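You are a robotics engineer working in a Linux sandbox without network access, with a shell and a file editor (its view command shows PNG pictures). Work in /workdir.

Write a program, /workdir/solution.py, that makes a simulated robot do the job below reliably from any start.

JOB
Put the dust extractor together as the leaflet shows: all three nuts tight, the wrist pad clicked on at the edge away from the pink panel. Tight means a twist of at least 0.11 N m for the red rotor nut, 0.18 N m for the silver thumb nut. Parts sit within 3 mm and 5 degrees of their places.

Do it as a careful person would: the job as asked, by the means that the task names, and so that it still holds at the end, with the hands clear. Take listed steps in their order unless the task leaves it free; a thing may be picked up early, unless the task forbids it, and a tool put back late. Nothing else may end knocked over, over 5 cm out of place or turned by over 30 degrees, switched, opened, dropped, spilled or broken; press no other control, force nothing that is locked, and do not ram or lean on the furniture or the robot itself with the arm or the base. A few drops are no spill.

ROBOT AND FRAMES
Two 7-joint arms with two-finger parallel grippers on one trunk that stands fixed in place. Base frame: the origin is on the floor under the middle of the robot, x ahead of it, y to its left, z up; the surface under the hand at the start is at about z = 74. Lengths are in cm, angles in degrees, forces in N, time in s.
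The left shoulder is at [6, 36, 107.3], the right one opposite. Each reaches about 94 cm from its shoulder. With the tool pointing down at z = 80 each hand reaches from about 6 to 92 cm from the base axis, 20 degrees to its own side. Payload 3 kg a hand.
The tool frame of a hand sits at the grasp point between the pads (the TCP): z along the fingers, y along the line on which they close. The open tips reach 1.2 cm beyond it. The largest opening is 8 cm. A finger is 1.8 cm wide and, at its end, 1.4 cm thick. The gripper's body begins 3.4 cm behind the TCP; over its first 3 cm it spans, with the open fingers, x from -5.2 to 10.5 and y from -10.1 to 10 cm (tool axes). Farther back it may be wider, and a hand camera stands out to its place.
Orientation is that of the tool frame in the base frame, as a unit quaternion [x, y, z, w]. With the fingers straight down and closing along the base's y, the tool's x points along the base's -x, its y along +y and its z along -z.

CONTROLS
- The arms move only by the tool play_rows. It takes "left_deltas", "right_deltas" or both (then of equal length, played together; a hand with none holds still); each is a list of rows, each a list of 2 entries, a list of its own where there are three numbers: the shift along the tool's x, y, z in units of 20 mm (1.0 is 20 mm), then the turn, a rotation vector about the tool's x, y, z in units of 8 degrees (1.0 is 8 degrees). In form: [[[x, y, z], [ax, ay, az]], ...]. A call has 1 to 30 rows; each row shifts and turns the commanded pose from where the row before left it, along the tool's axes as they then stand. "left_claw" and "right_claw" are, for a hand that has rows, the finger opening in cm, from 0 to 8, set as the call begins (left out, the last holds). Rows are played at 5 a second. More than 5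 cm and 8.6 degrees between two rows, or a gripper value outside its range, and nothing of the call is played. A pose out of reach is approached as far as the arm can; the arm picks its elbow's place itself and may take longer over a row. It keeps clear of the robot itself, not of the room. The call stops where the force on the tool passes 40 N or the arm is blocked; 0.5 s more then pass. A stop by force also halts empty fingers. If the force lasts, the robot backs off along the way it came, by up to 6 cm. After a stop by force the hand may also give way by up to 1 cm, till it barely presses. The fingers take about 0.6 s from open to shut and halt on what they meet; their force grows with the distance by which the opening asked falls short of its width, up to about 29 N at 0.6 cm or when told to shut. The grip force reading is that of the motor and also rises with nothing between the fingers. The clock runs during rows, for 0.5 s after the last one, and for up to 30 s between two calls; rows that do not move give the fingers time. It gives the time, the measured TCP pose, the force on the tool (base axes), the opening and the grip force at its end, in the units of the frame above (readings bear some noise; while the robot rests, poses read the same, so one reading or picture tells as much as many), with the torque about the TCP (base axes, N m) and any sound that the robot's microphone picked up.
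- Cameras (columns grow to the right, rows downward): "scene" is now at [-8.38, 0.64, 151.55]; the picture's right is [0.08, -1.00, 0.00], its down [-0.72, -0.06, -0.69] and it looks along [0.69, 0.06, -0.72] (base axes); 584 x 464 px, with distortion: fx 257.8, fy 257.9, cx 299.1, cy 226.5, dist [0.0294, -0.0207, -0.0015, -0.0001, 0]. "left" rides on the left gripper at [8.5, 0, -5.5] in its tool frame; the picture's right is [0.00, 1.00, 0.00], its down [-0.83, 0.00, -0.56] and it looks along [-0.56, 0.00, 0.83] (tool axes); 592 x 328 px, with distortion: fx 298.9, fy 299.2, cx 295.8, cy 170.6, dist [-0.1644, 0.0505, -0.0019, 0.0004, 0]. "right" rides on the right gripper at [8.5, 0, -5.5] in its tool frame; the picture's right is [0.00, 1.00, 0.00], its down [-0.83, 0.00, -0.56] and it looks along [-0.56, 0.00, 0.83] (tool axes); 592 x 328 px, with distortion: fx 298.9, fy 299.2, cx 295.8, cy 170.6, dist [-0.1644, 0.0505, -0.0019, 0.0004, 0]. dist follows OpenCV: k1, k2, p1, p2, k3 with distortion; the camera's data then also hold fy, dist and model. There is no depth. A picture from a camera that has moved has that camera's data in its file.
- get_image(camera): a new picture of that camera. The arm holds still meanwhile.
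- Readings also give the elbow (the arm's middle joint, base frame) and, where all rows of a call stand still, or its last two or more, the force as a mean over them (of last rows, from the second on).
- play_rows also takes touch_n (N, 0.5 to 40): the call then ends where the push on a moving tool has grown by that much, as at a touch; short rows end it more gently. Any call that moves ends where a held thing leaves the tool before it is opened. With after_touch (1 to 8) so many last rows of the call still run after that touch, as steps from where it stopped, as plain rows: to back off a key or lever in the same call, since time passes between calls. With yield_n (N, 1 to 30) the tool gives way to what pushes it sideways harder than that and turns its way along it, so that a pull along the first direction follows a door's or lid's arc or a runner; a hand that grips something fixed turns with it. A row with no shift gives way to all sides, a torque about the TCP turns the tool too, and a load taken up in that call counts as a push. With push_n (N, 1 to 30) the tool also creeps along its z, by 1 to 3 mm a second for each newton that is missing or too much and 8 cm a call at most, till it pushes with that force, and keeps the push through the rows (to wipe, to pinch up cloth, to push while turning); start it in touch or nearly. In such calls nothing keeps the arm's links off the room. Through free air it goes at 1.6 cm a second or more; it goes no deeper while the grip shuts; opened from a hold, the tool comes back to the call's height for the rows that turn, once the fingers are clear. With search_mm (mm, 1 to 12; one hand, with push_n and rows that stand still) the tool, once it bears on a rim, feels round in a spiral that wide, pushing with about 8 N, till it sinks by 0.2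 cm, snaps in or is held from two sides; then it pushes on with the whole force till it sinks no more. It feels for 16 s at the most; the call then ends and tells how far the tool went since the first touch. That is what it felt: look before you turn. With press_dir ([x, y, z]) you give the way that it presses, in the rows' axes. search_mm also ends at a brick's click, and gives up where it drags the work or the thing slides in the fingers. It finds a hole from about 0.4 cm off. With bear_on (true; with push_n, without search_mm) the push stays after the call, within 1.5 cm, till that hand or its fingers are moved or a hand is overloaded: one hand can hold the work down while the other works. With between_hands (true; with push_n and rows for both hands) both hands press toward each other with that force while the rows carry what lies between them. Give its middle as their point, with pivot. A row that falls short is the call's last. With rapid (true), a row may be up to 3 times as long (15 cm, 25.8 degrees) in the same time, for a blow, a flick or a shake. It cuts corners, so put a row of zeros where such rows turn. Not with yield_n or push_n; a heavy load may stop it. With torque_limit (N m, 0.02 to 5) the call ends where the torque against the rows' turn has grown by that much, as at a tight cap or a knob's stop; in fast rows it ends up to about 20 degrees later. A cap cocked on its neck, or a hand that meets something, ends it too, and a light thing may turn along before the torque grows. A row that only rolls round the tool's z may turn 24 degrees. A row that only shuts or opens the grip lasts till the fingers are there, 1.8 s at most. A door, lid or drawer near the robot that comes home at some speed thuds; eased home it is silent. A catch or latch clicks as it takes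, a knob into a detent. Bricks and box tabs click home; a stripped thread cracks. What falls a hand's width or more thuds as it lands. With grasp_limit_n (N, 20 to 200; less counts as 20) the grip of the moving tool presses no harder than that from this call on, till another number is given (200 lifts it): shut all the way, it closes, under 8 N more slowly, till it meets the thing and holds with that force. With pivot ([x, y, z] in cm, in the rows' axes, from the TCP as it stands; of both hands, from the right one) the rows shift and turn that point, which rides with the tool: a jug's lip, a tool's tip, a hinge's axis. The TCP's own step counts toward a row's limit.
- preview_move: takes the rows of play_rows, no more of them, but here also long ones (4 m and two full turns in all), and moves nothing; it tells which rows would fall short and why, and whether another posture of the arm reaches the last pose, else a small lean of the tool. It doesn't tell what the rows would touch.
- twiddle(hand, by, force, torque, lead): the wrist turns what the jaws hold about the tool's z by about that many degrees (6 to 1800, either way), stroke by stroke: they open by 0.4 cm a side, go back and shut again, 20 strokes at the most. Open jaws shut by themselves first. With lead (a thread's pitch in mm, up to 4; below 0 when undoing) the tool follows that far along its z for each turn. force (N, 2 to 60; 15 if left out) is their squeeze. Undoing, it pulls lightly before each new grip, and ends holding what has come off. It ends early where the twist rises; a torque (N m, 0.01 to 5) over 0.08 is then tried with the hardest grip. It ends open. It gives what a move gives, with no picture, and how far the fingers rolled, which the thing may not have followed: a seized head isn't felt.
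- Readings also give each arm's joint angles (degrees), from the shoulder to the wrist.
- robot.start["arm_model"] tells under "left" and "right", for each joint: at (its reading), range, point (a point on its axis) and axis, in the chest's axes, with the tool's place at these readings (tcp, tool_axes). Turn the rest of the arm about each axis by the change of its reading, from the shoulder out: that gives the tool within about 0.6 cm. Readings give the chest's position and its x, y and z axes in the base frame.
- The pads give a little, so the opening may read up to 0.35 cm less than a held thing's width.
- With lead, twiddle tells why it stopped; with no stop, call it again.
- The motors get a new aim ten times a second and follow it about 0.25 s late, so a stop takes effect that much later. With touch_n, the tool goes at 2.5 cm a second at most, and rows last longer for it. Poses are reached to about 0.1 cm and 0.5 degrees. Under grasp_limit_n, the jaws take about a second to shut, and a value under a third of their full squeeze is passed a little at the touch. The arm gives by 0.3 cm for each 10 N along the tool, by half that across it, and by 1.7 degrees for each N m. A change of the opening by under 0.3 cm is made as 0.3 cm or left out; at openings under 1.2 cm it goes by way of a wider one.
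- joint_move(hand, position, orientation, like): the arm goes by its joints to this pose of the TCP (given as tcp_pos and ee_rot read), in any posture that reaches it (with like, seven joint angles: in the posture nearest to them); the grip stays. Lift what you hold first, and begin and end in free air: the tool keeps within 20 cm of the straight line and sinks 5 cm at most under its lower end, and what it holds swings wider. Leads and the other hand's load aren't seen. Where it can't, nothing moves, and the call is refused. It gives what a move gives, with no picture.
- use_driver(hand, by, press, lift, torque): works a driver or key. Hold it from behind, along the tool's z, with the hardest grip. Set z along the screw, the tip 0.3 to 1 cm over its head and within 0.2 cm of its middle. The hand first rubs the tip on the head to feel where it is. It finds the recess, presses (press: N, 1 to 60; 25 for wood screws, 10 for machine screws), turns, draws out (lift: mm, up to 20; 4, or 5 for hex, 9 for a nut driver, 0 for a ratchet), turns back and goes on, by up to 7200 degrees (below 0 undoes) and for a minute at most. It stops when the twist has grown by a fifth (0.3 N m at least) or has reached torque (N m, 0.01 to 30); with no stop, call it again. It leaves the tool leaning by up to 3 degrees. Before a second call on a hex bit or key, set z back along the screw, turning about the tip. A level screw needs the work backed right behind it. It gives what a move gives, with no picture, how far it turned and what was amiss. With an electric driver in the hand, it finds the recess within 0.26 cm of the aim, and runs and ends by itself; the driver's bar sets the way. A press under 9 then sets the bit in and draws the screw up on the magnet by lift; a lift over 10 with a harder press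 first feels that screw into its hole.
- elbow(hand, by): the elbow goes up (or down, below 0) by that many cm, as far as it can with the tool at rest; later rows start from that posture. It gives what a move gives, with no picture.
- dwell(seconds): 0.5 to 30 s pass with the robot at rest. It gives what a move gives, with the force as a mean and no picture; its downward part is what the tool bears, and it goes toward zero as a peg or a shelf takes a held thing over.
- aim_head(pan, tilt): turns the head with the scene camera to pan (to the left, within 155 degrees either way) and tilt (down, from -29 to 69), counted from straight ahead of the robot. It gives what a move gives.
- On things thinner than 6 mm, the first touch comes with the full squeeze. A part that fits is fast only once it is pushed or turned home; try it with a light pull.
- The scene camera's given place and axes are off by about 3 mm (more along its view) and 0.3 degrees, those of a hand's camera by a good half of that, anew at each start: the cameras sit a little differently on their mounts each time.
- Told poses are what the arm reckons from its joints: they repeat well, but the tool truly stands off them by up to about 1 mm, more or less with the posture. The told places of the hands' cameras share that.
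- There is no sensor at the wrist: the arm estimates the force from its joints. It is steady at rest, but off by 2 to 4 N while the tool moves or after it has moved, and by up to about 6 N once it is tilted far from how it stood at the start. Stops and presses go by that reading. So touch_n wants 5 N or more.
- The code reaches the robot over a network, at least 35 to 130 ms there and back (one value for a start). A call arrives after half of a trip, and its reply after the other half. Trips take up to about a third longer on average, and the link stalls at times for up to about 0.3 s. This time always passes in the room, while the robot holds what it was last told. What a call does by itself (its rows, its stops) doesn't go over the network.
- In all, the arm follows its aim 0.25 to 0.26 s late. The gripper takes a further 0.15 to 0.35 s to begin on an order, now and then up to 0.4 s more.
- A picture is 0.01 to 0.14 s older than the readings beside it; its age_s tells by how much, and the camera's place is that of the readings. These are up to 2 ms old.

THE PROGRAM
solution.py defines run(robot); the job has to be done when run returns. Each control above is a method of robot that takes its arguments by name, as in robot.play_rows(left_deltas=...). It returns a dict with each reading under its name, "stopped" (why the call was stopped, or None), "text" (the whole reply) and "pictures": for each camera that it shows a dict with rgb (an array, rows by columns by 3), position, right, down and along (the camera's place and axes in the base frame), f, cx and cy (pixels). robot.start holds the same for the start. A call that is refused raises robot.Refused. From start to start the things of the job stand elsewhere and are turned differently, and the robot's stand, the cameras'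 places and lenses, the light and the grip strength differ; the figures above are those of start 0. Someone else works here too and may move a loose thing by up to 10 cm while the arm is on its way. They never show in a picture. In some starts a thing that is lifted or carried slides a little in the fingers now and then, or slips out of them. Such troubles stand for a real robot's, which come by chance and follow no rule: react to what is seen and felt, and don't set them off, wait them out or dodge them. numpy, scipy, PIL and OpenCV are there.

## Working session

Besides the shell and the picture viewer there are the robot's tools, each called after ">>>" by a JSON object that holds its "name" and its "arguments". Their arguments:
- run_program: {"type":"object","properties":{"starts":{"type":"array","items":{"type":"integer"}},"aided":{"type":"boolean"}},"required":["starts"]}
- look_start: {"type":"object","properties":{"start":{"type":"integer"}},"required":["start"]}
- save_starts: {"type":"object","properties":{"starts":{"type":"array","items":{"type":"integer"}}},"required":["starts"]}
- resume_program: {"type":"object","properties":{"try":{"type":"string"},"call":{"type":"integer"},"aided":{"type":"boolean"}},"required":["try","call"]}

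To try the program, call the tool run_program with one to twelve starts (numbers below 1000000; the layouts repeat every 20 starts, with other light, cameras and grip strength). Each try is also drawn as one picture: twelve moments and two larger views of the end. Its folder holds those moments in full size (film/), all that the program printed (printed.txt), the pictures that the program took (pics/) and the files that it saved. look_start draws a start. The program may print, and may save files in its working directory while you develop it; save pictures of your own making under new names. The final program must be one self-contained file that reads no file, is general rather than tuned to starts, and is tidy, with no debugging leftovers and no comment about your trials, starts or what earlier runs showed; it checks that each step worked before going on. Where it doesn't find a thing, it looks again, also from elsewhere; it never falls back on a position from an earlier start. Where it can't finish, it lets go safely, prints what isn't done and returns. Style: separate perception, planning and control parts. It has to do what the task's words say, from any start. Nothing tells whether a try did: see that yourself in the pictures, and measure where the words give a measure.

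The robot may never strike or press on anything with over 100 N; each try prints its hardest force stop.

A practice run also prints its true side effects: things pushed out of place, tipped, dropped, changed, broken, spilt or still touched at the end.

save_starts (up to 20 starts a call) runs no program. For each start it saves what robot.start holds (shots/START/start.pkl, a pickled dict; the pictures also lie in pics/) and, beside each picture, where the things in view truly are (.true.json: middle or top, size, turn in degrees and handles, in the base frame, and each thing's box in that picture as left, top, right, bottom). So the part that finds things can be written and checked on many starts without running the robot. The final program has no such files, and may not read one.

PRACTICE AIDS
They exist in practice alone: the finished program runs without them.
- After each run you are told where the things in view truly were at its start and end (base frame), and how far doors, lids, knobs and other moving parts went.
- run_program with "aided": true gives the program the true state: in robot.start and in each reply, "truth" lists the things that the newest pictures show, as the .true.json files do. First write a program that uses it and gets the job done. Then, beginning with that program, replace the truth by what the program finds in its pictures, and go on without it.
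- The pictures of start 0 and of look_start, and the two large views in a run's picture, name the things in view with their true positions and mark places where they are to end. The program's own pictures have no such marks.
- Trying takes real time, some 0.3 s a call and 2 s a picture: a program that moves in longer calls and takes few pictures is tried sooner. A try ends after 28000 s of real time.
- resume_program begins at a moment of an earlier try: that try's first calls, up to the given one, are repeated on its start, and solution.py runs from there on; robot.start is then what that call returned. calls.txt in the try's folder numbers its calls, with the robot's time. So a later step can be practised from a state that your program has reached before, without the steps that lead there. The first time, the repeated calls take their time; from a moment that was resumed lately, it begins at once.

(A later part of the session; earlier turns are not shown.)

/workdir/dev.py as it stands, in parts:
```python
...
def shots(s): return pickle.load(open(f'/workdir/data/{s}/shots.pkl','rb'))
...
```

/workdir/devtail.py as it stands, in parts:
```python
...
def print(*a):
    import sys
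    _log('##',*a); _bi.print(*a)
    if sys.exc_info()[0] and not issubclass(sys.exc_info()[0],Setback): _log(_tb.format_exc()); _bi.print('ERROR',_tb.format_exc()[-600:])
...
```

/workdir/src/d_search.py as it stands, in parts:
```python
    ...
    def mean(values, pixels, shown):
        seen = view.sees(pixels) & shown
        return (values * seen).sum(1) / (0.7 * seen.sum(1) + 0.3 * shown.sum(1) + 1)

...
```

```bash
cd /workdir && for r in 006 007 008 009 010 011 016; do echo "=== $r"; ls runs/${r}_start12 | tr '\n' ' '; echo; wc -l runs/${r}_start12/printed.txt; done; tail -40 runs/016_start12/solution.py; cut -c1-220 runs/016_start12/printed.txt | tail -60
```

```text
=== 006
calls.txt film film.png log.txt pics printed.txt solution.py 
0 runs/006_start12/printed.txt
=== 007
calls.txt film film.png log.txt pics printed.txt shots.pkl solution.py 
0 runs/007_start12/printed.txt
=== 008
calls.txt film film.png log.txt printed.txt shots.pkl solution.py 
0 runs/008_start12/printed.txt
=== 009
calls.txt film film.png log.txt printed.txt shots.pkl solution.py 
0 runs/009_start12/printed.txt
=== 010
calls.txt film film.png log.txt pics printed.txt shots.pkl solution.py 
0 runs/010_start12/printed.txt
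=== 011
calls.txt film film.png log.txt pics printed.txt shots.pkl solution.py 
0 runs/011_start12/printed.txt
=== 016
calls.txt film film.png log.txt pics printed.txt shots.pkl solution.py 
0 runs/016_start12/printed.txt
    r=R(robot); h='left'
    show(r,r.last,h,'start'); J(r,h); truth(r,h,'silver thumb nut','extractor housing')
    p0=r.pose(h)[0]; w=r.last[h+'_gripper_width']
    j7=r.last[h+'_joint angles'][6]
    r.claw(h,3.3,n=1)
    roll(r,h,j7-80); J(r,h)
    if abs(r.last[h+'_joint angles'][6]-80)>10:
        return
    for i in range(14):
        o=r.claw(h,w-0.15,n=1)
        o=roll(r,h,230,dz=0.04); m1=o[h+'_moment'][2]; show(r,o,h,'turned')
        o=r.claw(h,3.3,n=1); m0=o[h+'_moment'][2]
        print(i,'held twist',round(m1-m0,3)); brief(r,'silver thumb nut','extractor housing')
        if abs(m1-m0)>0.1: break
        roll(r,h,-230)
    roll(r,h,-230)
    for i in range(5):
        o=r.claw(h,0,n=1)
        o=roll(r,h,12); m1=o[h+'_moment'][2]; show(r,o,h,'turned')
        o=r.claw(h,3.3,n=1); m0=o[h+'_moment'][2]
        print(i,'held twist',round(m1-m0,3)); brief(r,'silver thumb nut','extractor housing')
    o=r.claw(h,0,n=1)
    for i in range(3):
        o=roll(r,h,50);show(r,o,h,'turned'); brief(r,'silver thumb nut','extractor housing')
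    o=r.claw(h,3.3,n=1); show(r,o,h,'open')
    r.move(h,[*p0[:2],95],step=2); r.move(h,[55,25,95],down(-40))
    h='right'
    r.move(h,[51,-38,92],down(0),claw=4.6); r.shot(h); t=tr(r,'wrist pad'); c=t['centre']
    pick(r,h,[c[0],c[1],76.3],near(t['yaw'],0),4.6)
    r.move(h,[*r.pose(h)[0][:2],90]); r.move(h,[60,-5,90]); r.shot(h); r.shot('scene'); g=tr(r,'extractor grille'); H=tr(r,'extractor housing'); t=tr(r,'wrist pad')
    brief(r,'extractor grille','wrist pad','extractor housing')
    off=np.array(t['centre'][:2])-r.pose(h)[0][:2]; print('off',off)
    xy=np.array(g['centre'][:2])+rot2([0,5.2],g['yaw'])-off
    yaw=near(g['yaw'],0)
    r.move(h,[*xy,88],down(yaw)); fine(r,h,np.array([*xy,84.6]),yaw); truth(r,h,'wrist pad','extractor grille')
    o=r.move(h,[*xy,82.9],down(yaw),step=0.2,touch_n=5); show(r,o,h,'touch'); brief(r,'wrist pad','extractor grille')
    for f in (8,12,16,20,25,30):
        play(r,h,[Z]*5,'push %d'%f,push_n=f); brief(r,'wrist pad','extractor grille')
    o=r.move(h,r.pose(h)[0]+[0,0,0.9],step=0.15,touch_n=5); show(r,o,h,'pull'); brief(r,'wrist pad','extractor grille')
    r.claw(h,4.6); r.move(h,[*xy,92]); truth(r,h,'wrist pad','extractor grille'); r.save()
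```

```bash
cd /workdir && cut -c1-200 runs/016_start12/log.txt | head -120
```

```text
start t 378.7 p [57.87, -2.73, 83.65] yaw 0.0 F [0.6, 0.2, 0.6] M [-0.15, 0.14, 0.14] w 2.48 35.8 ["stopped in row 6 (left hand): the force on the tool changed by as much as was asked
   J [29.9, 35.4, 7.3, 104.7, -6.6, 40.5, 40.9] [27.11, 22.69, 128.3]
   TRUE  | ext hous [65.4, -1.7, 78.6] y7.0 t0 [74.0, 83.2] | thu nut [57.8, -2.7, 82.9] y-90.0 t0 [82.3, 83.6] | thu nut [58.7, 33.8, 75.4] y-93.0 t0 [74.8, 76.1]
claw left 3.3 3.29 0.1 [0.6, 0.4, -0.4] [57.87, -2.61, 83.66] None
   J [37.0, 35.0, -0.3, 105.0, -0.1, 40.0, 76.3] [25.88, 21.08, 128.4]
claw left 2.33 2.48 17.4 [0.6, -0.6, 1.0] [57.87, -2.63, 83.64] None
turned t 385.6 p [57.73, -2.68, 83.61] yaw 168.6 F [-3.9, -2.3, -0.3] M [0.01, 0.11, -0.03] w 2.48 20.4 []
claw left 3.3 3.25 0.1 [0.6, -0.9, 0.2] [57.73, -2.68, 83.62] None
0 held twist -0.02
   TRUE  | ext hous [65.3, -1.7, 78.6] y7.0 t0 [74.0, 83.2] | thu nut [57.8, -2.6, 82.9] y35.0 t0 [82.2, 83.5] | thu nut [58.7, 33.8, 75.4] y-93.0 t0 [74.8, 76.1]
claw left 2.33 2.55 17.3 [0.2, -0.5, -0.2] [57.89, -2.58, 83.63] None
turned t 394.3 p [57.63, -2.63, 83.59] yaw 168.8 F [-6.2, 1.3, -0.1] M [0.04, 0.34, -0.04] w 2.55 17.1 []
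claw left 3.3 3.33 0.1 [1.5, -0.2, -0.2] [57.66, -2.63, 83.6] None
1 held twist 0.02
   TRUE  | ext hous [65.3, -1.7, 78.6] y7.0 t0 [74.0, 83.2] | thu nut [57.8, -2.6, 82.8] y163.0 t0 [82.2, 83.5] | thu nut [58.7, 33.8, 75.4] y-93.0 t0 [74.8, 76.1]
claw left 2.33 2.55 17.2 [1.6, -1.6, 0.3] [57.89, -2.6, 83.61] None
turned t 404.0 p [57.83, -2.64, 83.61] yaw 168.7 F [-3.1, -0.3, -1.1] M [-0.17, 0.09, 0.0] w 2.48 19.9 []
claw left 3.3 3.29 0.0 [-0.1, 0.1, 0.7] [57.87, -2.64, 83.66] None
2 held twist -0.05
   TRUE  | ext hous [65.3, -1.7, 78.6] y7.0 t0 [74.0, 83.2] | thu nut [57.8, -2.6, 82.8] y-57.0 t0 [82.1, 83.4] | thu nut [58.7, 33.8, 75.4] y-93.0 t0 [74.8, 76.1]
claw left 2.33 2.52 17.2 [0.4, 0.8, 1.1] [57.86, -2.55, 83.66] None
turned t 412.7 p [57.79, -2.66, 83.64] yaw 168.7 F [-3.8, 0.4, 0.2] M [-0.06, 0.19, -0.03] w 2.48 17.0 []
claw left 3.3 3.29 0.1 [0.3, -0.7, -0.5] [57.9, -2.57, 83.64] None
3 held twist 0.07
   TRUE  | ext hous [65.3, -1.7, 78.6] y7.0 t0 [74.0, 83.2] | thu nut [57.8, -2.6, 82.7] y65.0 t0 [82.0, 83.3] | thu nut [58.7, 33.8, 75.4] y-93.0 t0 [74.8, 76.1]
claw left 2.33 2.52 17.2 [1.1, 0.5, 0.2] [57.87, -2.64, 83.66] None
turned t 420.5 p [57.64, -2.63, 83.64] yaw 168.2 F [-3.3, -1.0, 0.3] M [0.11, 0.28, -0.02] w 2.52 17.6 []
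claw left 3.3 3.33 0.1 [1.4, -1.4, -0.2] [57.64, -2.63, 83.65] None
4 held twist -0.03
   TRUE  | ext hous [65.3, -1.7, 78.6] y7.0 t0 [74.0, 83.2] | thu nut [57.8, -2.6, 82.6] y-167.0 t0 [82.0, 83.3] | thu nut [58.7, 33.8, 75.4] y-93.0 t0 [74.8, 76.1]
claw left 2.33 2.52 17.9 [0.4, -0.2, 0.0] [57.87, -2.59, 83.65] None
turned t 429.1 p [57.79, -2.68, 83.62] yaw 168.7 F [-1.2, -3.6, -1.2] M [0.09, 0.2, -0.01] w 2.48 20.8 []
claw left 3.3 3.25 0.2 [-0.5, -1.4, -1.1] [57.9, -2.55, 83.61] None
5 held twist -0.01
   TRUE  | ext hous [65.3, -1.7, 78.6] y7.0 t0 [74.0, 83.2] | thu nut [57.8, -2.6, 82.6] y-27.0 t0 [81.9, 83.2] | thu nut [58.7, 33.8, 75.4] y-93.0 t0 [74.8, 76.1]
claw left 2.33 2.52 17.6 [0.4, 0.4, 0.0] [57.86, -2.57, 83.66] None
turned t 437.4 p [57.65, -2.65, 83.66] yaw 168.4 F [-4.7, 1.0, 0.9] M [0.01, 0.25, 0.02] w 2.52 17.1 []
claw left 3.3 3.33 0.0 [0.1, -1.0, 0.7] [57.65, -2.65, 83.66] None
6 held twist 0.04
   TRUE  | ext hous [65.3, -1.7, 78.6] y7.0 t0 [74.0, 83.2] | thu nut [57.8, -2.6, 82.5] y101.0 t0 [81.8, 83.1] | thu nut [58.7, 33.8, 75.4] y-93.0 t0 [74.8, 76.1]
claw left 2.33 2.55 17.2 [1.4, 0.1, -0.6] [57.86, -2.59, 83.66] None
turned t 446.2 p [57.65, -2.65, 83.64] yaw 168.5 F [-5.3, 1.7, -0.2] M [0.08, 0.06, 0.02] w 2.52 17.4 []
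claw left 3.3 3.33 0.1 [-0.3, 0.3, 0.0] [57.65, -2.65, 83.65] None
7 held twist -0.02
   TRUE  | ext hous [65.3, -1.7, 78.6] y7.0 t0 [74.0, 83.2] | thu nut [57.8, -2.6, 82.4] y-129.0 t0 [81.8, 83.1] | thu nut [58.7, 33.8, 75.4] y-93.0 t0 [74.8, 76.1]
claw left 2.33 2.45 17.1 [0.9, -0.6, -0.3] [57.83, -2.61, 83.69] None
turned t 454.5 p [57.68, -2.67, 83.65] yaw 168.6 F [-4.2, 0.0, -0.7] M [-0.04, 0.16, 0.0] w 2.45 17.3 []
claw left 3.3 3.25 0.1 [1.4, -0.1, 0.7] [57.68, -2.67, 83.66] None
8 held twist -0.01
   TRUE  | ext hous [65.3, -1.7, 78.6] y7.0 t0 [74.0, 83.2] | thu nut [57.8, -2.6, 82.4] y3.0 t0 [81.7, 83.0] | thu nut [58.7, 33.8, 75.4] y-93.0 t0 [74.8, 76.1]
claw left 2.33 2.48 17.4 [0.0, -0.7, -1.4] [57.88, -2.57, 83.67] None
turned t 463.2 p [57.9, -2.68, 83.72] yaw 169.1 F [-0.5, -1.4, -0.7] M [-0.17, 0.03, 0.03] w 2.48 17.5 []
claw left 3.3 3.29 0.1 [-0.7, 0.4, 0.0] [57.92, -2.59, 83.62] None
9 held twist -0.05
   TRUE  | ext hous [65.3, -1.7, 78.6] y7.0 t0 [74.0, 83.2] | thu nut [57.8, -2.6, 82.3] y-107.0 t0 [81.7, 83.0] | thu nut [58.7, 33.8, 75.4] y-93.0 t0 [74.8, 76.1]
claw left 2.33 2.48 17.5 [-0.2, 0.7, 1.6] [57.85, -2.61, 83.65] None
turned t 471.5 p [57.88, -2.68, 83.67] yaw 169.0 F [0.4, -1.5, 0.5] M [-0.08, 0.17, -0.03] w 2.48 17.0 []
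claw left 3.3 3.29 0.2 [1.0, -0.7, -0.8] [57.88, -2.59, 83.71] None
10 held twist -0.04
   TRUE  | ext hous [65.3, -1.7, 78.6] y7.0 t0 [74.0, 83.2] | thu nut [57.8, -2.6, 82.3] y-108.0 t0 [81.7, 83.0] | thu nut [58.7, 33.8, 75.4] y-93.0 t0 [74.8, 76.1]
claw left 2.33 2.52 17.6 [-0.4, -0.4, 0.2] [57.89, -2.58, 83.68] None
turned t 479.9 p [57.84, -2.72, 83.69] yaw 168.9 F [2.2, -3.2, 0.3] M [-0.05, 0.19, 0.06] w 2.48 16.9 []
claw left 3.3 3.29 0.1 [0.6, -1.1, -0.4] [57.88, -2.61, 83.7] None
11 held twist 0.08
   TRUE  | ext hous [65.3, -1.7, 78.6] y7.0 t0 [74.0, 83.2] | thu nut [57.8, -2.6, 82.3] y-109.0 t0 [81.7, 83.0] | thu nut [58.7, 33.8, 75.4] y-93.0 t0 [74.8, 76.1]
claw left 2.33 2.52 17.9 [2.2, -1.0, -1.3] [57.86, -2.59, 83.65] None
turned t 487.5 p [57.88, -2.68, 83.69] yaw 168.7 F [2.2, -3.1, -0.8] M [-0.18, 0.3, 0.06] w 2.48 17.0 []
claw left 3.3 3.29 0.0 [0.5, -1.0, -1.1] [57.9, -2.63, 83.66] None
12 held twist 0.1
   TRUE  | ext hous [65.3, -1.7, 78.6] y7.0 t0 [74.0, 83.2] | thu nut [57.8, -2.6, 82.3] y-109.0 t0 [81.7, 83.0] | thu nut [58.7, 33.8, 75.4] y-93.0 t0 [74.8, 76.1]
claw left 2.33 2.52 17.5 [0.4, -0.1, 0.6] [57.89, -2.61, 83.66] None
turned t 495.5 p [57.87, -2.71, 83.7] yaw 169.0 F [1.1, -3.5, 0.5] M [-0.15, 0.21, -0.05] w 2.48 17.4 []
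claw left 3.3 3.29 0.1 [0.4, -1.5, -0.3] [57.9, -2.62, 83.71] None
13 held twist 0.06
   TRUE  | ext hous [65.3, -1.8, 78.6] y7.0 t0 [74.0, 83.2] | thu nut [57.8, -2.6, 82.3] y-110.0 t0 [81.7, 83.0] | thu nut [58.7, 33.8, 75.4] y-93.0 t0 [74.8, 76.1]
claw left 0 2.45 35.9 [-1.2, -1.1, -0.2] [57.86, -2.69, 83.65] None
turned t 504.0 p [57.83, -2.64, 83.65] yaw 109.2 F [-2.5, -1.1, -0.8] M [0.07, 0.43, 0.33] w 2.42 36.0 []
claw left 3.3 3.33 0.0 [1.0, -0.6, -0.8] [57.83, -2.64, 83.65] None
0 held twist 0.27
   TRUE  | ext hous [65.4, -1.7, 78.6] y7.0 t0 [74.0, 83.2] | thu nut [57.8, -2.6, 82.3] y-114.0 t0 [81.7, 83.0] | thu nut [58.7, 33.8, 75.4] y-93.0 t0 [74.8, 76.1]
claw left 0 2.42 36.2 [0.6, -0.7, -0.7] [57.82, -2.64, 83.65] None
turned t 507.8 p [57.83, -2.69, 83.65] yaw 97.4 F [-1.9, -1.8, 1.1] M [-0.07, 0.21, 0.3] w 2.45 36.0 []
claw left 3.3 3.33 0.1 [0.6, -0.1, -0.8] [57.93, -2.57, 83.66] None
1 held twist 0.36
   TRUE  | ext hous [65.4, -1.7, 78.6] y7.0 t0 [74.0, 83.2] | thu nut [57.8, -2.6, 82.3] y-123.0 t0 [81.7, 83.0] | thu nut [58.7, 33.8, 75.4] y-93.0 t0 [74.8, 76.1]
claw left 0 2.42 36.1 [1.1, -0.7, 0.2] [57.88, -2.6, 83.62] None
turned t 511.1 p [57.88, -2.59, 83.62] yaw 85.2 F [2.1, -0.1, -0.1] M [-0.08, 0.44, 0.06] w 2.48 35.9 []
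claw left 3.3 3.29 0.0 [1.5, -0.3, -0.2] [57.88, -2.59, 83.62] None
2 held twist 0.08
   TRUE  | ext hous [65.4, -1.7, 78.6] y7.0 t0 [74.0, 83.2] | thu nut [57.9, -2.6, 82.3] y-123.0 t0 [81.7, 83.0] | thu nut [58.7, 33.8, 75.4] y-93.0 t0 [74.8, 76.1]
claw left 0 2.48 35.4 [0.9, -0.3, -0.3] [57.88, -2.6, 83.62] None
turned t 514.7 p [57.88, -2.58, 83.62] yaw 73.2 F [0.6, 1.0, -1.5] M [-0.16, 0.14, 0.16] w 2.42 35.7 []
claw left 3.3 3.33 0.0 [1.1, 0.0, -1.4] [57.88, -2.58, 83.62] None
3 held twist 0.11
   TRUE  | ext hous [65.4, -1.7, 78.6] y7.0 t0 [74.0, 83.2] | thu nut [57.9, -2.6, 82.3] y-123.0 t0 [81.7, 83.0] | thu nut [58.7, 33.8, 75.4] y-93.0 t0 [74.8, 76.1]
claw left 0 2.42 36.7 [2.6, -0.1, -1.6] [57.88, -2.58, 83.62] None
turned t 518.3 p [57.89, -2.58, 83.61] yaw 61.1 F [1.8, -0.3, 0.7] M [-0.18, 0.07, 0.32] w 2.48 36.2 []
claw left 3.3 3.25 0.1 [0.8, -0.5, 0.5] [57.89, -2.58, 83.62] None
4 held twist 0.24
   TRUE  | ext hous [65.4, -1.7, 78.6] y7.0 t0 [74.0, 83.2] | thu nut [57.9, -2.6, 82.3] y-124.0 t0 [81.7, 83.0] | thu nut [58.7, 33.8, 75.4] y-93.0 t0 [74.8, 76.1]
claw left 0 2.48 35.8 [-0.5, -0.2, 1.2] [57.89, -2.59, 83.61] None
turned t 522.4 p [57.91, -2.61, 83.61] yaw 11.1 F [0.9, -0.5, -0.7] M [0.02, 0.22, 0.12] w 2.42 36.1 []
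   TRUE  | ext hous [65.4, -1.7, 78.6] y7.0 t0 [74.0, 83.2] | thu nut [57.9, -2.6, 82.3] y-125.0 t0 [81.7, 83.0] | thu nut [58.7, 33.8, 75.4] y-93.0 t0 [74.8, 76.1]
turned t 523.6 p [57.89, -2.62, 83.6] yaw -39.2 F [0.3, -0.8, 0.0] M [-0.03, -0.01, 0.02] w 2.48 36.2 []
   TRUE  | ext hous [65.4, -1.7, 78.6] y7.0 t0 [74.0, 83.2] | thu nut [57.9, -2.6, 82.3] y-125.0 t0 [81.7, 83.0] | thu nut [58.7, 33.8, 75.4] y-93.0 t0 [74.8, 76.1]
turned t 524.9 p [57.88, -2.64, 83.59] yaw -88.9 F [1.7, -1.1, -0.6] M [-0.08, 0.18, 0.29] w 2.45 35.7 []
   TRUE  | ext hous [65.4, -1.7, 78.6] y7.0 t0 [74.0, 83.2] | thu nut [57.9, -2.6, 82.3] y-126.0 t0 [81.7, 83.0] | thu nut [58.7, 33.8, 75.4] y-93.0 t0 [74.8, 76.1]
claw left 3.3 3.25 0.1 [0.8, -0.6, -0.9] [57.88, -2.65, 83.59] None
open t 526.3 p [57.88, -2.65, 83.59] yaw -89.0 F [0.8, -0.6, -0.9] M [-0.01, 0.21, 0.03] w 3.25 0.1 []
move left [57.87 -2.73 95.  ] err [-0.05  0.17  0.08] 0.0 F [1.1, -1.3, -0.9] w 3.25 t 528.2 None
move left [55 25 95] err [ 0.14  0.01 -0.21] 0.57 F [0.1, -1.0, -0.9] w 3.25 t 530.2 None
move right [ 51 -38  92] err [0.02 0.   0.02] 0.4 F [0.2, 1.9, 0.5] w 4.58 t 531.5 None
move right [ 51.  -37.9  88. ] err [-0.04  0.04 -0.05] 0.79 F [-1.0, 1.6, 0.8] w 4.58 t 532.7 None
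move right [ 51.  -37.9  78.3] err [0.07 0.   0.05] 0.25 F [-0.9, 0.3, 0.3] w 4.58 t 534.4 None
move right [ 51.  -37.9  76.3] err [-0.03 -0.01  0.03] 0.21 F [0.2, 1.0, 1.0] w 4.58 t 536.0 None
claw right 0 3.15 36.2 [0.2, 1.0, 0.9] [50.97, -37.91, 76.33] None
move right [ 51.  -37.9  88. ] err [-0.06 -0.02 -0.1 ] 0.09 F [0.0, -0.2, -1.5] w 3.15 t 540.1 None
move right [ 50.94 -37.92  90.  ] err [ 0.03 -0.03  0.08] 0.0 F [-0.8, 0.6, -1.0] w 3.15 t 540.9 None
move right [60 -5 90] err [-0.14  0.04  0.09] 0.38 F [0.2, 0.5, 0.9] w 3.15 t 543.4 None
   TRUE  | ext hous [65.4, -1.7, 78.6] y7.0 t0 [74.0, 83.2] | ext gril [65.4, -1.7, 82.2] y7.0 t0 [81.4, 83.0] | wri pad [59.9, -5.0, 89.7] y-3.0 t0 [88.5, 90.9]
```

```bash
cd /workdir && cat lib0.py | head -90; grep -n "twiddle" runs/0{06,07,08,09,10,11}_start12/log.txt | cut -c1-330 | head -40
```

```text
import numpy as np, pickle, time
from scipy.spatial.transform import Rotation as Rot
DOWN=Rot.from_quat([0,1,0,0])
def down(yaw=0,pitch=0):
    return Rot.from_euler('z',yaw,degrees=True)*Rot.from_euler('y',-pitch,degrees=True)*DOWN
class R:
    def __init__(s,robot):
        s.r=robot; s.last=dict(robot.start); s.n=0; s.shots=[]
    def upd(s,o):
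        s.last.update(o); return o
    def pose(s,h):
        return np.array(s.last[h+'_tcp_pos'],float),Rot.from_quat(s.last[h+'_ee_rot'])
    def rows(s,p,q,p1,q1,step=4.0,ang=8.0):
        p1=np.array(p1,float)
        rv=(q.inv()*q1).as_rotvec(degrees=True)
        n=int(max(1,np.ceil(np.linalg.norm(p1-p)/step),np.ceil(np.linalg.norm(rv)/ang)))
        out=[]
        for i in range(n):
            qi=q*Rot.from_rotvec(rv*i/n,degrees=True)
            out.append([(qi.inv().apply((p1-p)/n)/2).tolist(),(rv/n/8).tolist()])
        return out
    def move(s,h,p1,q1=None,step=4.0,ang=8.0,claw=None,still=0,**kw):
        p,q=s.pose(h)
        if q1 is None:q1=q
        rows=s.rows(p,q,p1,q1,step,ang)+[[[0,0,0],[0,0,0]]]*still
        for i in range(0,len(rows),30):
            a={h+'_deltas':rows[i:i+30]}
            if claw is not None:a[h+'_claw']=claw
            o=s.upd(s.r.play_rows(**a,**kw))
            if o['stopped']: break
        p,q=s.pose(h)
        print('move',h,np.round(p1,2),'err',np.round(p-p1,2),round(np.degrees((q.inv()*q1).magnitude()),2),'F',o[h+'_wrist_force'],'w',o[h+'_gripper_width'],'t',o['clock'],o['stopped'])
        return o
    def claw(s,h,w,n=4,**kw):
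        o=s.upd(s.r.play_rows(**{h+'_deltas':[[[0,0,0],[0,0,0]]]*n,h+'_claw':w},**kw))
        print('claw',h,w,o[h+'_gripper_width'],o[h+'_grip_force'],o[h+'_wrist_force'],o[h+'_tcp_pos'],o['stopped'])
        return o
    def shot(s,cam,tag=''):
        o=s.upd(s.r.get_image(camera=cam))
        p=dict(o['pictures'][cam]); p['tag']=tag; p['cam']=cam; p['truth']=o.get('truth')
        p['state']={k:v for k,v in s.last.items() if k not in('pictures','arm_model','truth')}
        s.shots.append(p); return p
    def save(s):
        pickle.dump(s.shots,open('shots.pkl','wb'))
    def look(s,h,cam_pos,yaw=0,pitch=0,tag=''):
        q=down(yaw,pitch)
        s.move(h,np.array(cam_pos)-q.apply([8.5,0,-5.5]),q)
        return s.shot(h,tag)
def T(robot,name):
    return [t for t in robot.start['truth'] if t['name']==name]
def aim(r,h,target,dist,yaw=0,elev=90,tag=''):
    """camera looks at target from dist, elevation elev, heading yaw"""
    pitch=(90-elev)-34.2
    q=down(yaw,pitch)
    along=q.apply([-0.562,0,0.827])
    return r.look(h,np.array(target)-dist*along,yaw,pitch,tag)
Z=[[0,0,0],[0,0,0]]
def J(r,h): print('   J',r.last[h+'_joint angles'],r.last[h+'_elbow'])
def tr(r,n,i=0):
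    return [t for t in r.last['truth'] if t['name']==n][i]
def show(r,o,h,tag=''):
    extra=[l for l in o['text'].split('\n') if not l.startswith(('left','right','chest','head','clock'))]
    print(tag,'t',o['clock'],'p',o[h+'_tcp_pos'],'yaw',round(yawof(r,h),1),'F',o[h+'_wrist_force'],'M',o[h+'_moment'],'w',o[h+'_gripper_width'],o[h+'_grip_force'],extra)
def yawof(r,h):
    x=r.pose(h)[1].apply([-1,0,0]); return np.degrees(np.arctan2(x[1],x[0]))
def play(r,h,rows,tag='',claw=None,**kw):
    a={h+'_deltas':rows}
    if claw is not None: a[h+'_claw']=claw
    o=r.upd(r.r.play_rows(**a,**kw)); show(r,o,h,tag); return o
def truth(r,cam,*names):
    r.shot(cam)
    for t in r.last['truth']:
        if t['name'] in names: print('   TRUE',t)
def pick(r,h,p,yaw,w,**kw):
    r.move(h,[p[0],p[1],88],down(yaw),claw=w)
    r.move(h,[p[0],p[1],p[2]+2],down(yaw),step=2)
    r.move(h,p,down(yaw),step=0.5)
    r.claw(h,0,**kw)
    r.move(h,[p[0],p[1],88],down(yaw),step=1.5)
import builtins
_log=None
def print(*a):
    global _log
    if _log is None: _log=open('log.txt','w')
    s=' '.join(str(x) for x in a).split('; the commanded')[0]
    _log.write(s+'\n'); _log.flush()
def brief(r,*names):
    s=''
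    for t in r.last['truth']:
        if t['name'] in names: s+=f" | {t['name'].split()[-2][:3]} {t['name'].split()[-1][:4]} {t['centre']} y{t['yaw']} t{t['tilt']} {t['foot_top_z']}"
```

```bash
cd /workdir && grep -n "track_held silver\|track_held red\|seated True\|inserted at\|track_level" runs/048_start616/log.txt | cut -c1-220; python3 - <<'E'
import pickle
S=pickle.load(open('/workdir/runs/048_start616/shots.pkl','rb'))
for t in S[-1]['truth'][:12]: print(t)
E
```

```text
44:  54.4    track_level housing (60.46 1.02 74.03 y-165.3 t0.0) 0.88 moved 0.25 T[60.5 1.0 74.0 y15 t0] 
87: 105.0    track_level housing (60.51 1.00 74.01 y14.7 t0.0) 0.81 moved 0.05 T[60.5 1.0 74.0 y15 t0] 
90: 110.9   inserted at (60.61 0.98 75.37 y-91.0 t0.2)
95: 117.4    track_level housing (60.48 0.98 73.99 y14.7 t0.0) 0.91 moved 0.04 T[60.5 1.0 74.0 y15 t0] 
97: 117.4   seated True T[60.5 1.0 75.4 y-142 t0] T[60.5 1.0 74.0 y15 t0]
160: 201.2    track_held red nut (60.67 1.08 84.82 y-125.1 t0.6) 0.62 d[ 0.13  0.07 -0.01] T[60.5 1.1 84.8 y-63 t0] 
161: 201.2    track_level housing (60.54 1.01 74.00 y14.8 t0.0) 0.88 moved 0.07 T[60.5 1.0 74.0 y15 t0] 
164: 204.7   inserted at (60.59 1.07 77.94 y-125.4 t0.0)
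266: 355.2    track_level housing (60.64 1.08 73.99 y12.7 t0.0) 0.90 moved 0.12 T[60.6 1.1 74.0 y13 t0] 
268: 355.2   seated True T[60.6 1.1 77.3 y-65 t0] T[60.6 1.1 74.0 y13 t0]
274: 357.7    track_level housing (60.67 1.11 74.02 y12.7 t0.0) 0.90 moved 0.03 T[60.6 1.1 74.0 y13 t0] 
286: 376.8    track_level housing (57.98 1.27 73.99 y12.8 t0.0) 0.90 moved 0.02 T[58.0 1.3 74.0 y13 t0] 
306: 400.1    track_level housing (58.01 1.29 74.02 y12.8 t0.1) 0.71 moved 0.04 T[58.0 1.3 74.0 y13 t0] 
309: 406.6   inserted at (58.02 1.25 78.69 y12.9 t0.2)
314: 411.5    track_level frame (58.00 1.21 78.60 y12.9 t0.0) 0.75 moved 0.08 T[58.0 1.2 78.6 y-167 t0] 
316: 411.5   seated True T[58.0 1.2 78.6 y-167 t0] T[58.0 1.3 74.0 y13 t0]
340: 438.4    track_level frame (58.02 1.20 78.63 y12.7 t0.1) 0.77 moved 0.02 T[58.0 1.2 78.6 y-167 t0] 
343: 443.0   inserted at (61.31 1.93 79.50 y-167.2 t0.3)
348: 448.3    track_level frame (57.99 1.24 78.62 y12.7 t0.0) 0.81 moved 0.05 T[58.0 1.2 78.6 y-167 t0] 
350: 448.3   seated True T[61.1 2.0 78.9 y-167 t0] T[58.0 1.3 74.0 y13 t0]
373: 472.2    track_level frame (57.99 1.21 78.63 y12.7 t0.1) 0.76 moved 0.03 T[58.0 1.2 78.6 y-167 t0] 
376: 477.2   inserted at (54.79 0.49 79.01 y-167.1 t0.3)
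381: 482.6    track_level frame (57.97 1.20 78.60 y12.7 t0.0) 0.78 moved 0.02 T[58.0 1.2 78.6 y-167 t0] 
383: 482.6   seated True T[54.8 0.5 78.9 y13 t0] T[58.0 1.3 74.0 y13 t0]
389: 484.8    track_level frame (57.98 1.24 78.60 y12.8 t0.1) 0.79 moved 0.03 T[58.0 1.2 78.6 y-167 t0] 
411: 512.5   inserted at (58.02 1.27 81.45 y12.5 t0.2)
416: 517.8    track_level grille (57.98 1.35 81.42 y12.7 t0.0) 0.67 moved 0.11 T[58.0 1.3 81.4 y13 t0] 
418: 517.8   seated True T[58.0 1.3 81.4 y13 t0] T[58.0 1.3 74.0 y13 t0]
441: 545.6    track_held silver nut (65.31 2.96 84.85 y-29.4 t1.9) 0.74 d[ 0.01 -0.01 -0.06] T[65.2 3.0 84.9 y-117 t0] 
442: 545.6    track_level grille (58.00 1.36 81.41 y12.5 t0.1) 0.68 moved 0.02 T[58.0 1.3 81.4 y13 t0] 
445: 549.3   inserted at (65.42 2.98 82.22 y-29.4 t0.1)
540: 704.1    track_level grille (58.02 1.43 81.40 y11.7 t0.1) 0.66 moved 0.08 T[58.0 1.4 81.4 y12 t0] 
542: 704.1   seated True T[65.4 2.9 81.7 y-153 t0] T[58.0 1.4 74.0 y12 t0]
564: 729.5    track_held silver nut (50.51 -0.16 84.83 y-39.3 t1.5) 0.66 d[ 0.01  0.   -0.  ] T[50.5 -0.1 84.8 y-127 t0] 
565: 729.5    track_level grille (58.02 1.43 81.43 y11.5 t0.0) 0.64 moved 0.00 T[58.0 1.4 81.4 y12 t0] 
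568: 733.1   inserted at (50.53 -0.15 82.33 y-39.2 t0.1)
651: 866.1    track_level grille (58.03 1.41 81.43 y10.8 t0.1) 0.67 moved 0.02 T[58.0 1.4 81.4 y11 t0] 
653: 866.1   seated True T[50.5 -0.1 81.7 y-164 t0] T[58.0 1.4 74.0 y11 t0]
677: 892.5    track_level grille (58.01 1.45 81.40 y10.8 t0.0) 0.62 moved 0.04 T[58.0 1.4 81.4 y11 t0] 
680: 895.9   inserted at (57.05 6.58 81.95 y10.9 t0.2)
688: 905.1    track_level grille (58.01 1.45 81.40 y10.7 t0.0) 0.54 moved 0.00 T[58.0 1.4 81.4 y11 t0] 
690: 905.1   seated True T[57.0 6.6 81.7 y11 t0] T[58.0 1.4 74.0 y11 t0]
{'name': 'extractor housing', 'centre': [58.0, 1.4, 78.6], 'size': [18.0, 14.0, 9.2], 'yaw': 11.0, 'tilt': 0, 'foot_top_z': [74.0, 83.2]}
{'name': 'extractor rotor', 'centre': [58.0, 1.3, 76.3], 'size': [11.2, 11.2, 1.9], 'yaw': -144.0, 'tilt': 0, 'foot_top_z': [75.4, 77.3]}
{'name': 'filter frame', 'centre': [58.0, 1.3, 80.0], 'size': [18.0, 14.0, 2.8], 'yaw': -169.0, 'tilt': 0, 'foot_top_z': [78.6, 81.4]}
{'name': 'filter cartridge', 'centre': [61.2, 2.0, 80.1], 'size': [5.6, 12.2, 2.4], 'yaw': -169.0, 'tilt': 0, 'foot_top_z': [78.9, 81.3]}
{'name': 'filter cartridge', 'centre': [54.8, 0.7, 80.1], 'size': [5.6, 12.2, 2.4], 'yaw': 11.0, 'tilt': 0, 'foot_top_z': [78.9, 81.3]}
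{'name': 'extractor grille', 'centre': [58.0, 1.4, 82.2], 'size': [18.0, 14.0, 1.6], 'yaw': 11.0, 'tilt': 0, 'foot_top_z': [81.4, 83.0]}
{'name': 'red rotor nut', 'centre': [58.0, 1.4, 77.9], 'size': [2.5, 2.5, 1.1], 'yaw': -67.0, 'tilt': 0, 'foot_top_z': [77.3, 78.4]}
{'name': 'silver thumb nut', 'centre': [65.4, 2.8, 82.3], 'size': [2.6, 2.6, 1.3], 'yaw': -154.0, 'tilt': 0, 'foot_top_z': [81.7, 83.0]}
{'name': 'silver thumb nut', 'centre': [50.5, -0.1, 82.3], 'size': [2.6, 2.6, 1.3], 'yaw': -164.0, 'tilt': 0, 'foot_top_z': [81.7, 83.0]}
{'name': 'wrist pad', 'centre': [57.0, 6.6, 82.9], 'size': [11.0, 3.2, 2.3], 'yaw': 11.0, 'tilt': 0, 'foot_top_z': [81.7, 84.0]}
{'name': 'rotor board', 'centre': [56.0, 30.2, 74.4], 'size': [22.0, 33.0, 0.8], 'yaw': -88.0, 'tilt': 0, 'foot_top_z': [74.0, 74.8]}
{'name': 'dust extractor leaflet', 'centre': [87.3, 6.8, 87.3], 'size': [42.0, 19.3, 26.5], 'yaw': -89.0, 'tilt': 0, 'foot_top_z': [74.0, 100.5]}
```

```bash
cd /workdir && cat > DA <<'E'
#!/usr/bin/env python3
import glob,re,sys,numpy as np
rows=[]
for d in sorted(sum((glob.glob('runs/%s_start*'%r) for r in sys.argv[1:]),[])):
    try: L=open(d+'/log.txt').read().split('\n')
    except: continue
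    y0=None; s=''; gf=0; n=0; ms=[]
    for i,l in enumerate(L):
        m=re.search(r'track_held (red|silver) nut .* T\[.* y(\S+) t',l)
        if m: part,y0=m[1],float(m[2]); h0=None; n=0; ms=[]
        m=re.search(r'track_level .* T\[.* y(\S+) t',l)
        if m and y0 is not None and h0 is None: h0=float(m[1]); hk=l.split()[2]
        if m: h1=float(m[1])
        if ' twist ' in l:
            C=[x for x in L[max(i-14,0):i] if ' Mz ' in x][-9:]; gf=float(re.search(r' w \S+ (\S+)',C[-2])[1]); n+=1
            z=[float(re.search(r' Mz (\S+)',x)[1]) for x in C]; ms.append(np.mean(z[3:8])-(z[0]+z[-1])/2)
        m=re.search(r'seated True T\[\S+ \S+ (\S+) y(\S+) t',l)
        if m and y0 is not None and h0 is not None:
            dl=((y0-h0)-(float(m[2])-h1)+90)%360-90
            s+=' | %s %4.0f n%d m%.2f z%s'%(part[:3],dl,n,np.mean(ms),m[1]); rows.append((part,dl,gf)); y0=None
    print(d[5:],'gf %.0f'%gf,s)
E
chmod +x DA; ./DA 044 045 048
```

```text
044_start400 gf 34  | red   -1 n1 m0.20 z77.3 | sil   33 n1 m0.22 z81.7 | sil   35 n1 m0.12 z81.7
044_start401 gf 37  | red    1 n1 m0.12 z77.3 | sil   33 n1 m0.09 z81.7 | sil   31 n1 m0.23 z81.7
044_start402 gf 33  | red    0 n1 m0.11 z77.3 | sil   33 n3 m0.13 z81.7 | sil   30 n1 m0.07 z81.7
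044_start403 gf 35  | red   -1 n1 m0.17 z77.3 | sil   36 n1 m0.28 z81.7 | sil   36 n1 m0.09 z81.7
044_start404 gf 37  | red    0 n1 m0.18 z77.3 | sil   27 n1 m0.21 z81.7 | sil   35 n2 m0.13 z81.7
044_start405 gf 37  | red    0 n1 m0.26 z77.3 | sil   35 n1 m0.21 z81.7 | sil   32 n1 m0.07 z81.7
044_start406 gf 28  | red    0 n1 m0.27 z77.3 | sil   35 n3 m0.09 z81.7 | sil   34 n2 m0.11 z81.7
044_start407 gf 42  | red    1 n1 m0.33 z77.3 | sil   40 n1 m0.34 z81.7 | sil   43 n1 m0.35 z81.7
044_start408 gf 38  | red    0 n1 m0.13 z77.3 | sil   34 n1 m0.26 z81.7 | sil   36 n1 m0.20 z81.7
044_start409 gf 37  | red    0 n1 m0.31 z77.3 | sil   35 n1 m0.27 z81.7 | sil   36 n1 m0.20 z81.7
045_start410 gf 39  | red    0 n1 m0.05 z77.3 | sil   35 n1 m0.23 z81.7 | sil   32 n1 m0.06 z81.7
045_start411 gf 42  | red    0 n1 m0.20 z77.3 | sil   38 n1 m0.16 z81.7 | sil   39 n1 m0.17 z81.7
045_start412 gf 44  | red   -1 n1 m0.34 z77.3 | sil   39 n1 m0.40 z81.7 | sil   46 n1 m0.44 z81.7
045_start413 gf 31  | red    0 n1 m0.24 z77.3 | sil   18 n1 m0.15 z81.7 | sil   32 n1 m0.13 z81.7
045_start414 gf 36  | red    0 n1 m0.17 z77.3 | sil   33 n1 m0.19 z81.7 | sil   33 n1 m0.13 z81.7
045_start415 gf 30  | red   -1 n1 m0.18 z77.3 | sil   32 n1 m0.10 z81.7 | sil   32 n1 m0.21 z81.7
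045_start416 gf 30  | red   -1 n1 m0.20 z77.3 | sil   31 n1 m0.23 z81.7 | sil   32 n1 m0.19 z81.7
045_start417 gf 42  | red    0 n1 m0.32 z77.3 | sil   42 n1 m0.23 z81.7 | sil   39 n1 m0.23 z81.7
045_start418 gf 30  | red    0 n1 m0.18 z77.3 | sil   31 n1 m0.26 z81.7 | sil   33 n1 m0.13 z81.7
045_start419 gf 31  | red  109 n1 m0.12 z77.3 | sil   32 n1 m0.16 z81.7 | sil   32 n1 m0.17 z81.7
048_start610 gf 32  | red    0 n1 m0.20 z77.3 | sil   31 n1 m0.17 z81.7 | sil   31 n1 m0.10 z81.7
048_start611 gf 35  | red    0 n1 m0.23 z77.3 | sil   34 n2 m0.13 z81.7 | sil   34 n1 m0.26 z81.7
048_start612 gf 42  | red    0 n1 m0.17 z77.3 | sil   39 n2 m0.17 z81.7 | sil   38 n1 m0.30 z81.7
048_start613 gf 31  | red    1 n1 m0.21 z77.3 | sil   31 n1 m0.08 z81.7 | sil   33 n2 m0.04 z81.7
048_start614 gf 38  | red    1 n1 m0.25 z77.3 | sil   34 n1 m0.14 z81.7 | sil   34 n1 m0.20 z81.7
048_start615 gf 34  | red    1 n1 m0.28 z77.3 | sil   34 n1 m0.20 z81.7 | sil   94 n2 m0.10 z81.7
048_start616 gf 35  | red    0 n1 m0.23 z77.3 | sil   35 n4 m0.08 z81.7 | sil   36 n3 m0.16 z81.7
048_start617 gf 38  | red    1 n1 m0.25 z77.3 | sil   36 n6 m0.11 z81.7 | sil   35 n1 m0.26 z81.7
048_start618 gf 31  | red    1 n1 m0.19 z77.3 | sil   33 n3 m0.11 z81.7 | sil   32 n1 m0.10 z81.7
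048_start619 gf 33  | red   -1 n1 m0.20 z77.3 | sil   31 n1 m0.12 z81.7 | sil   32 n1 m0.20 z81.7
```

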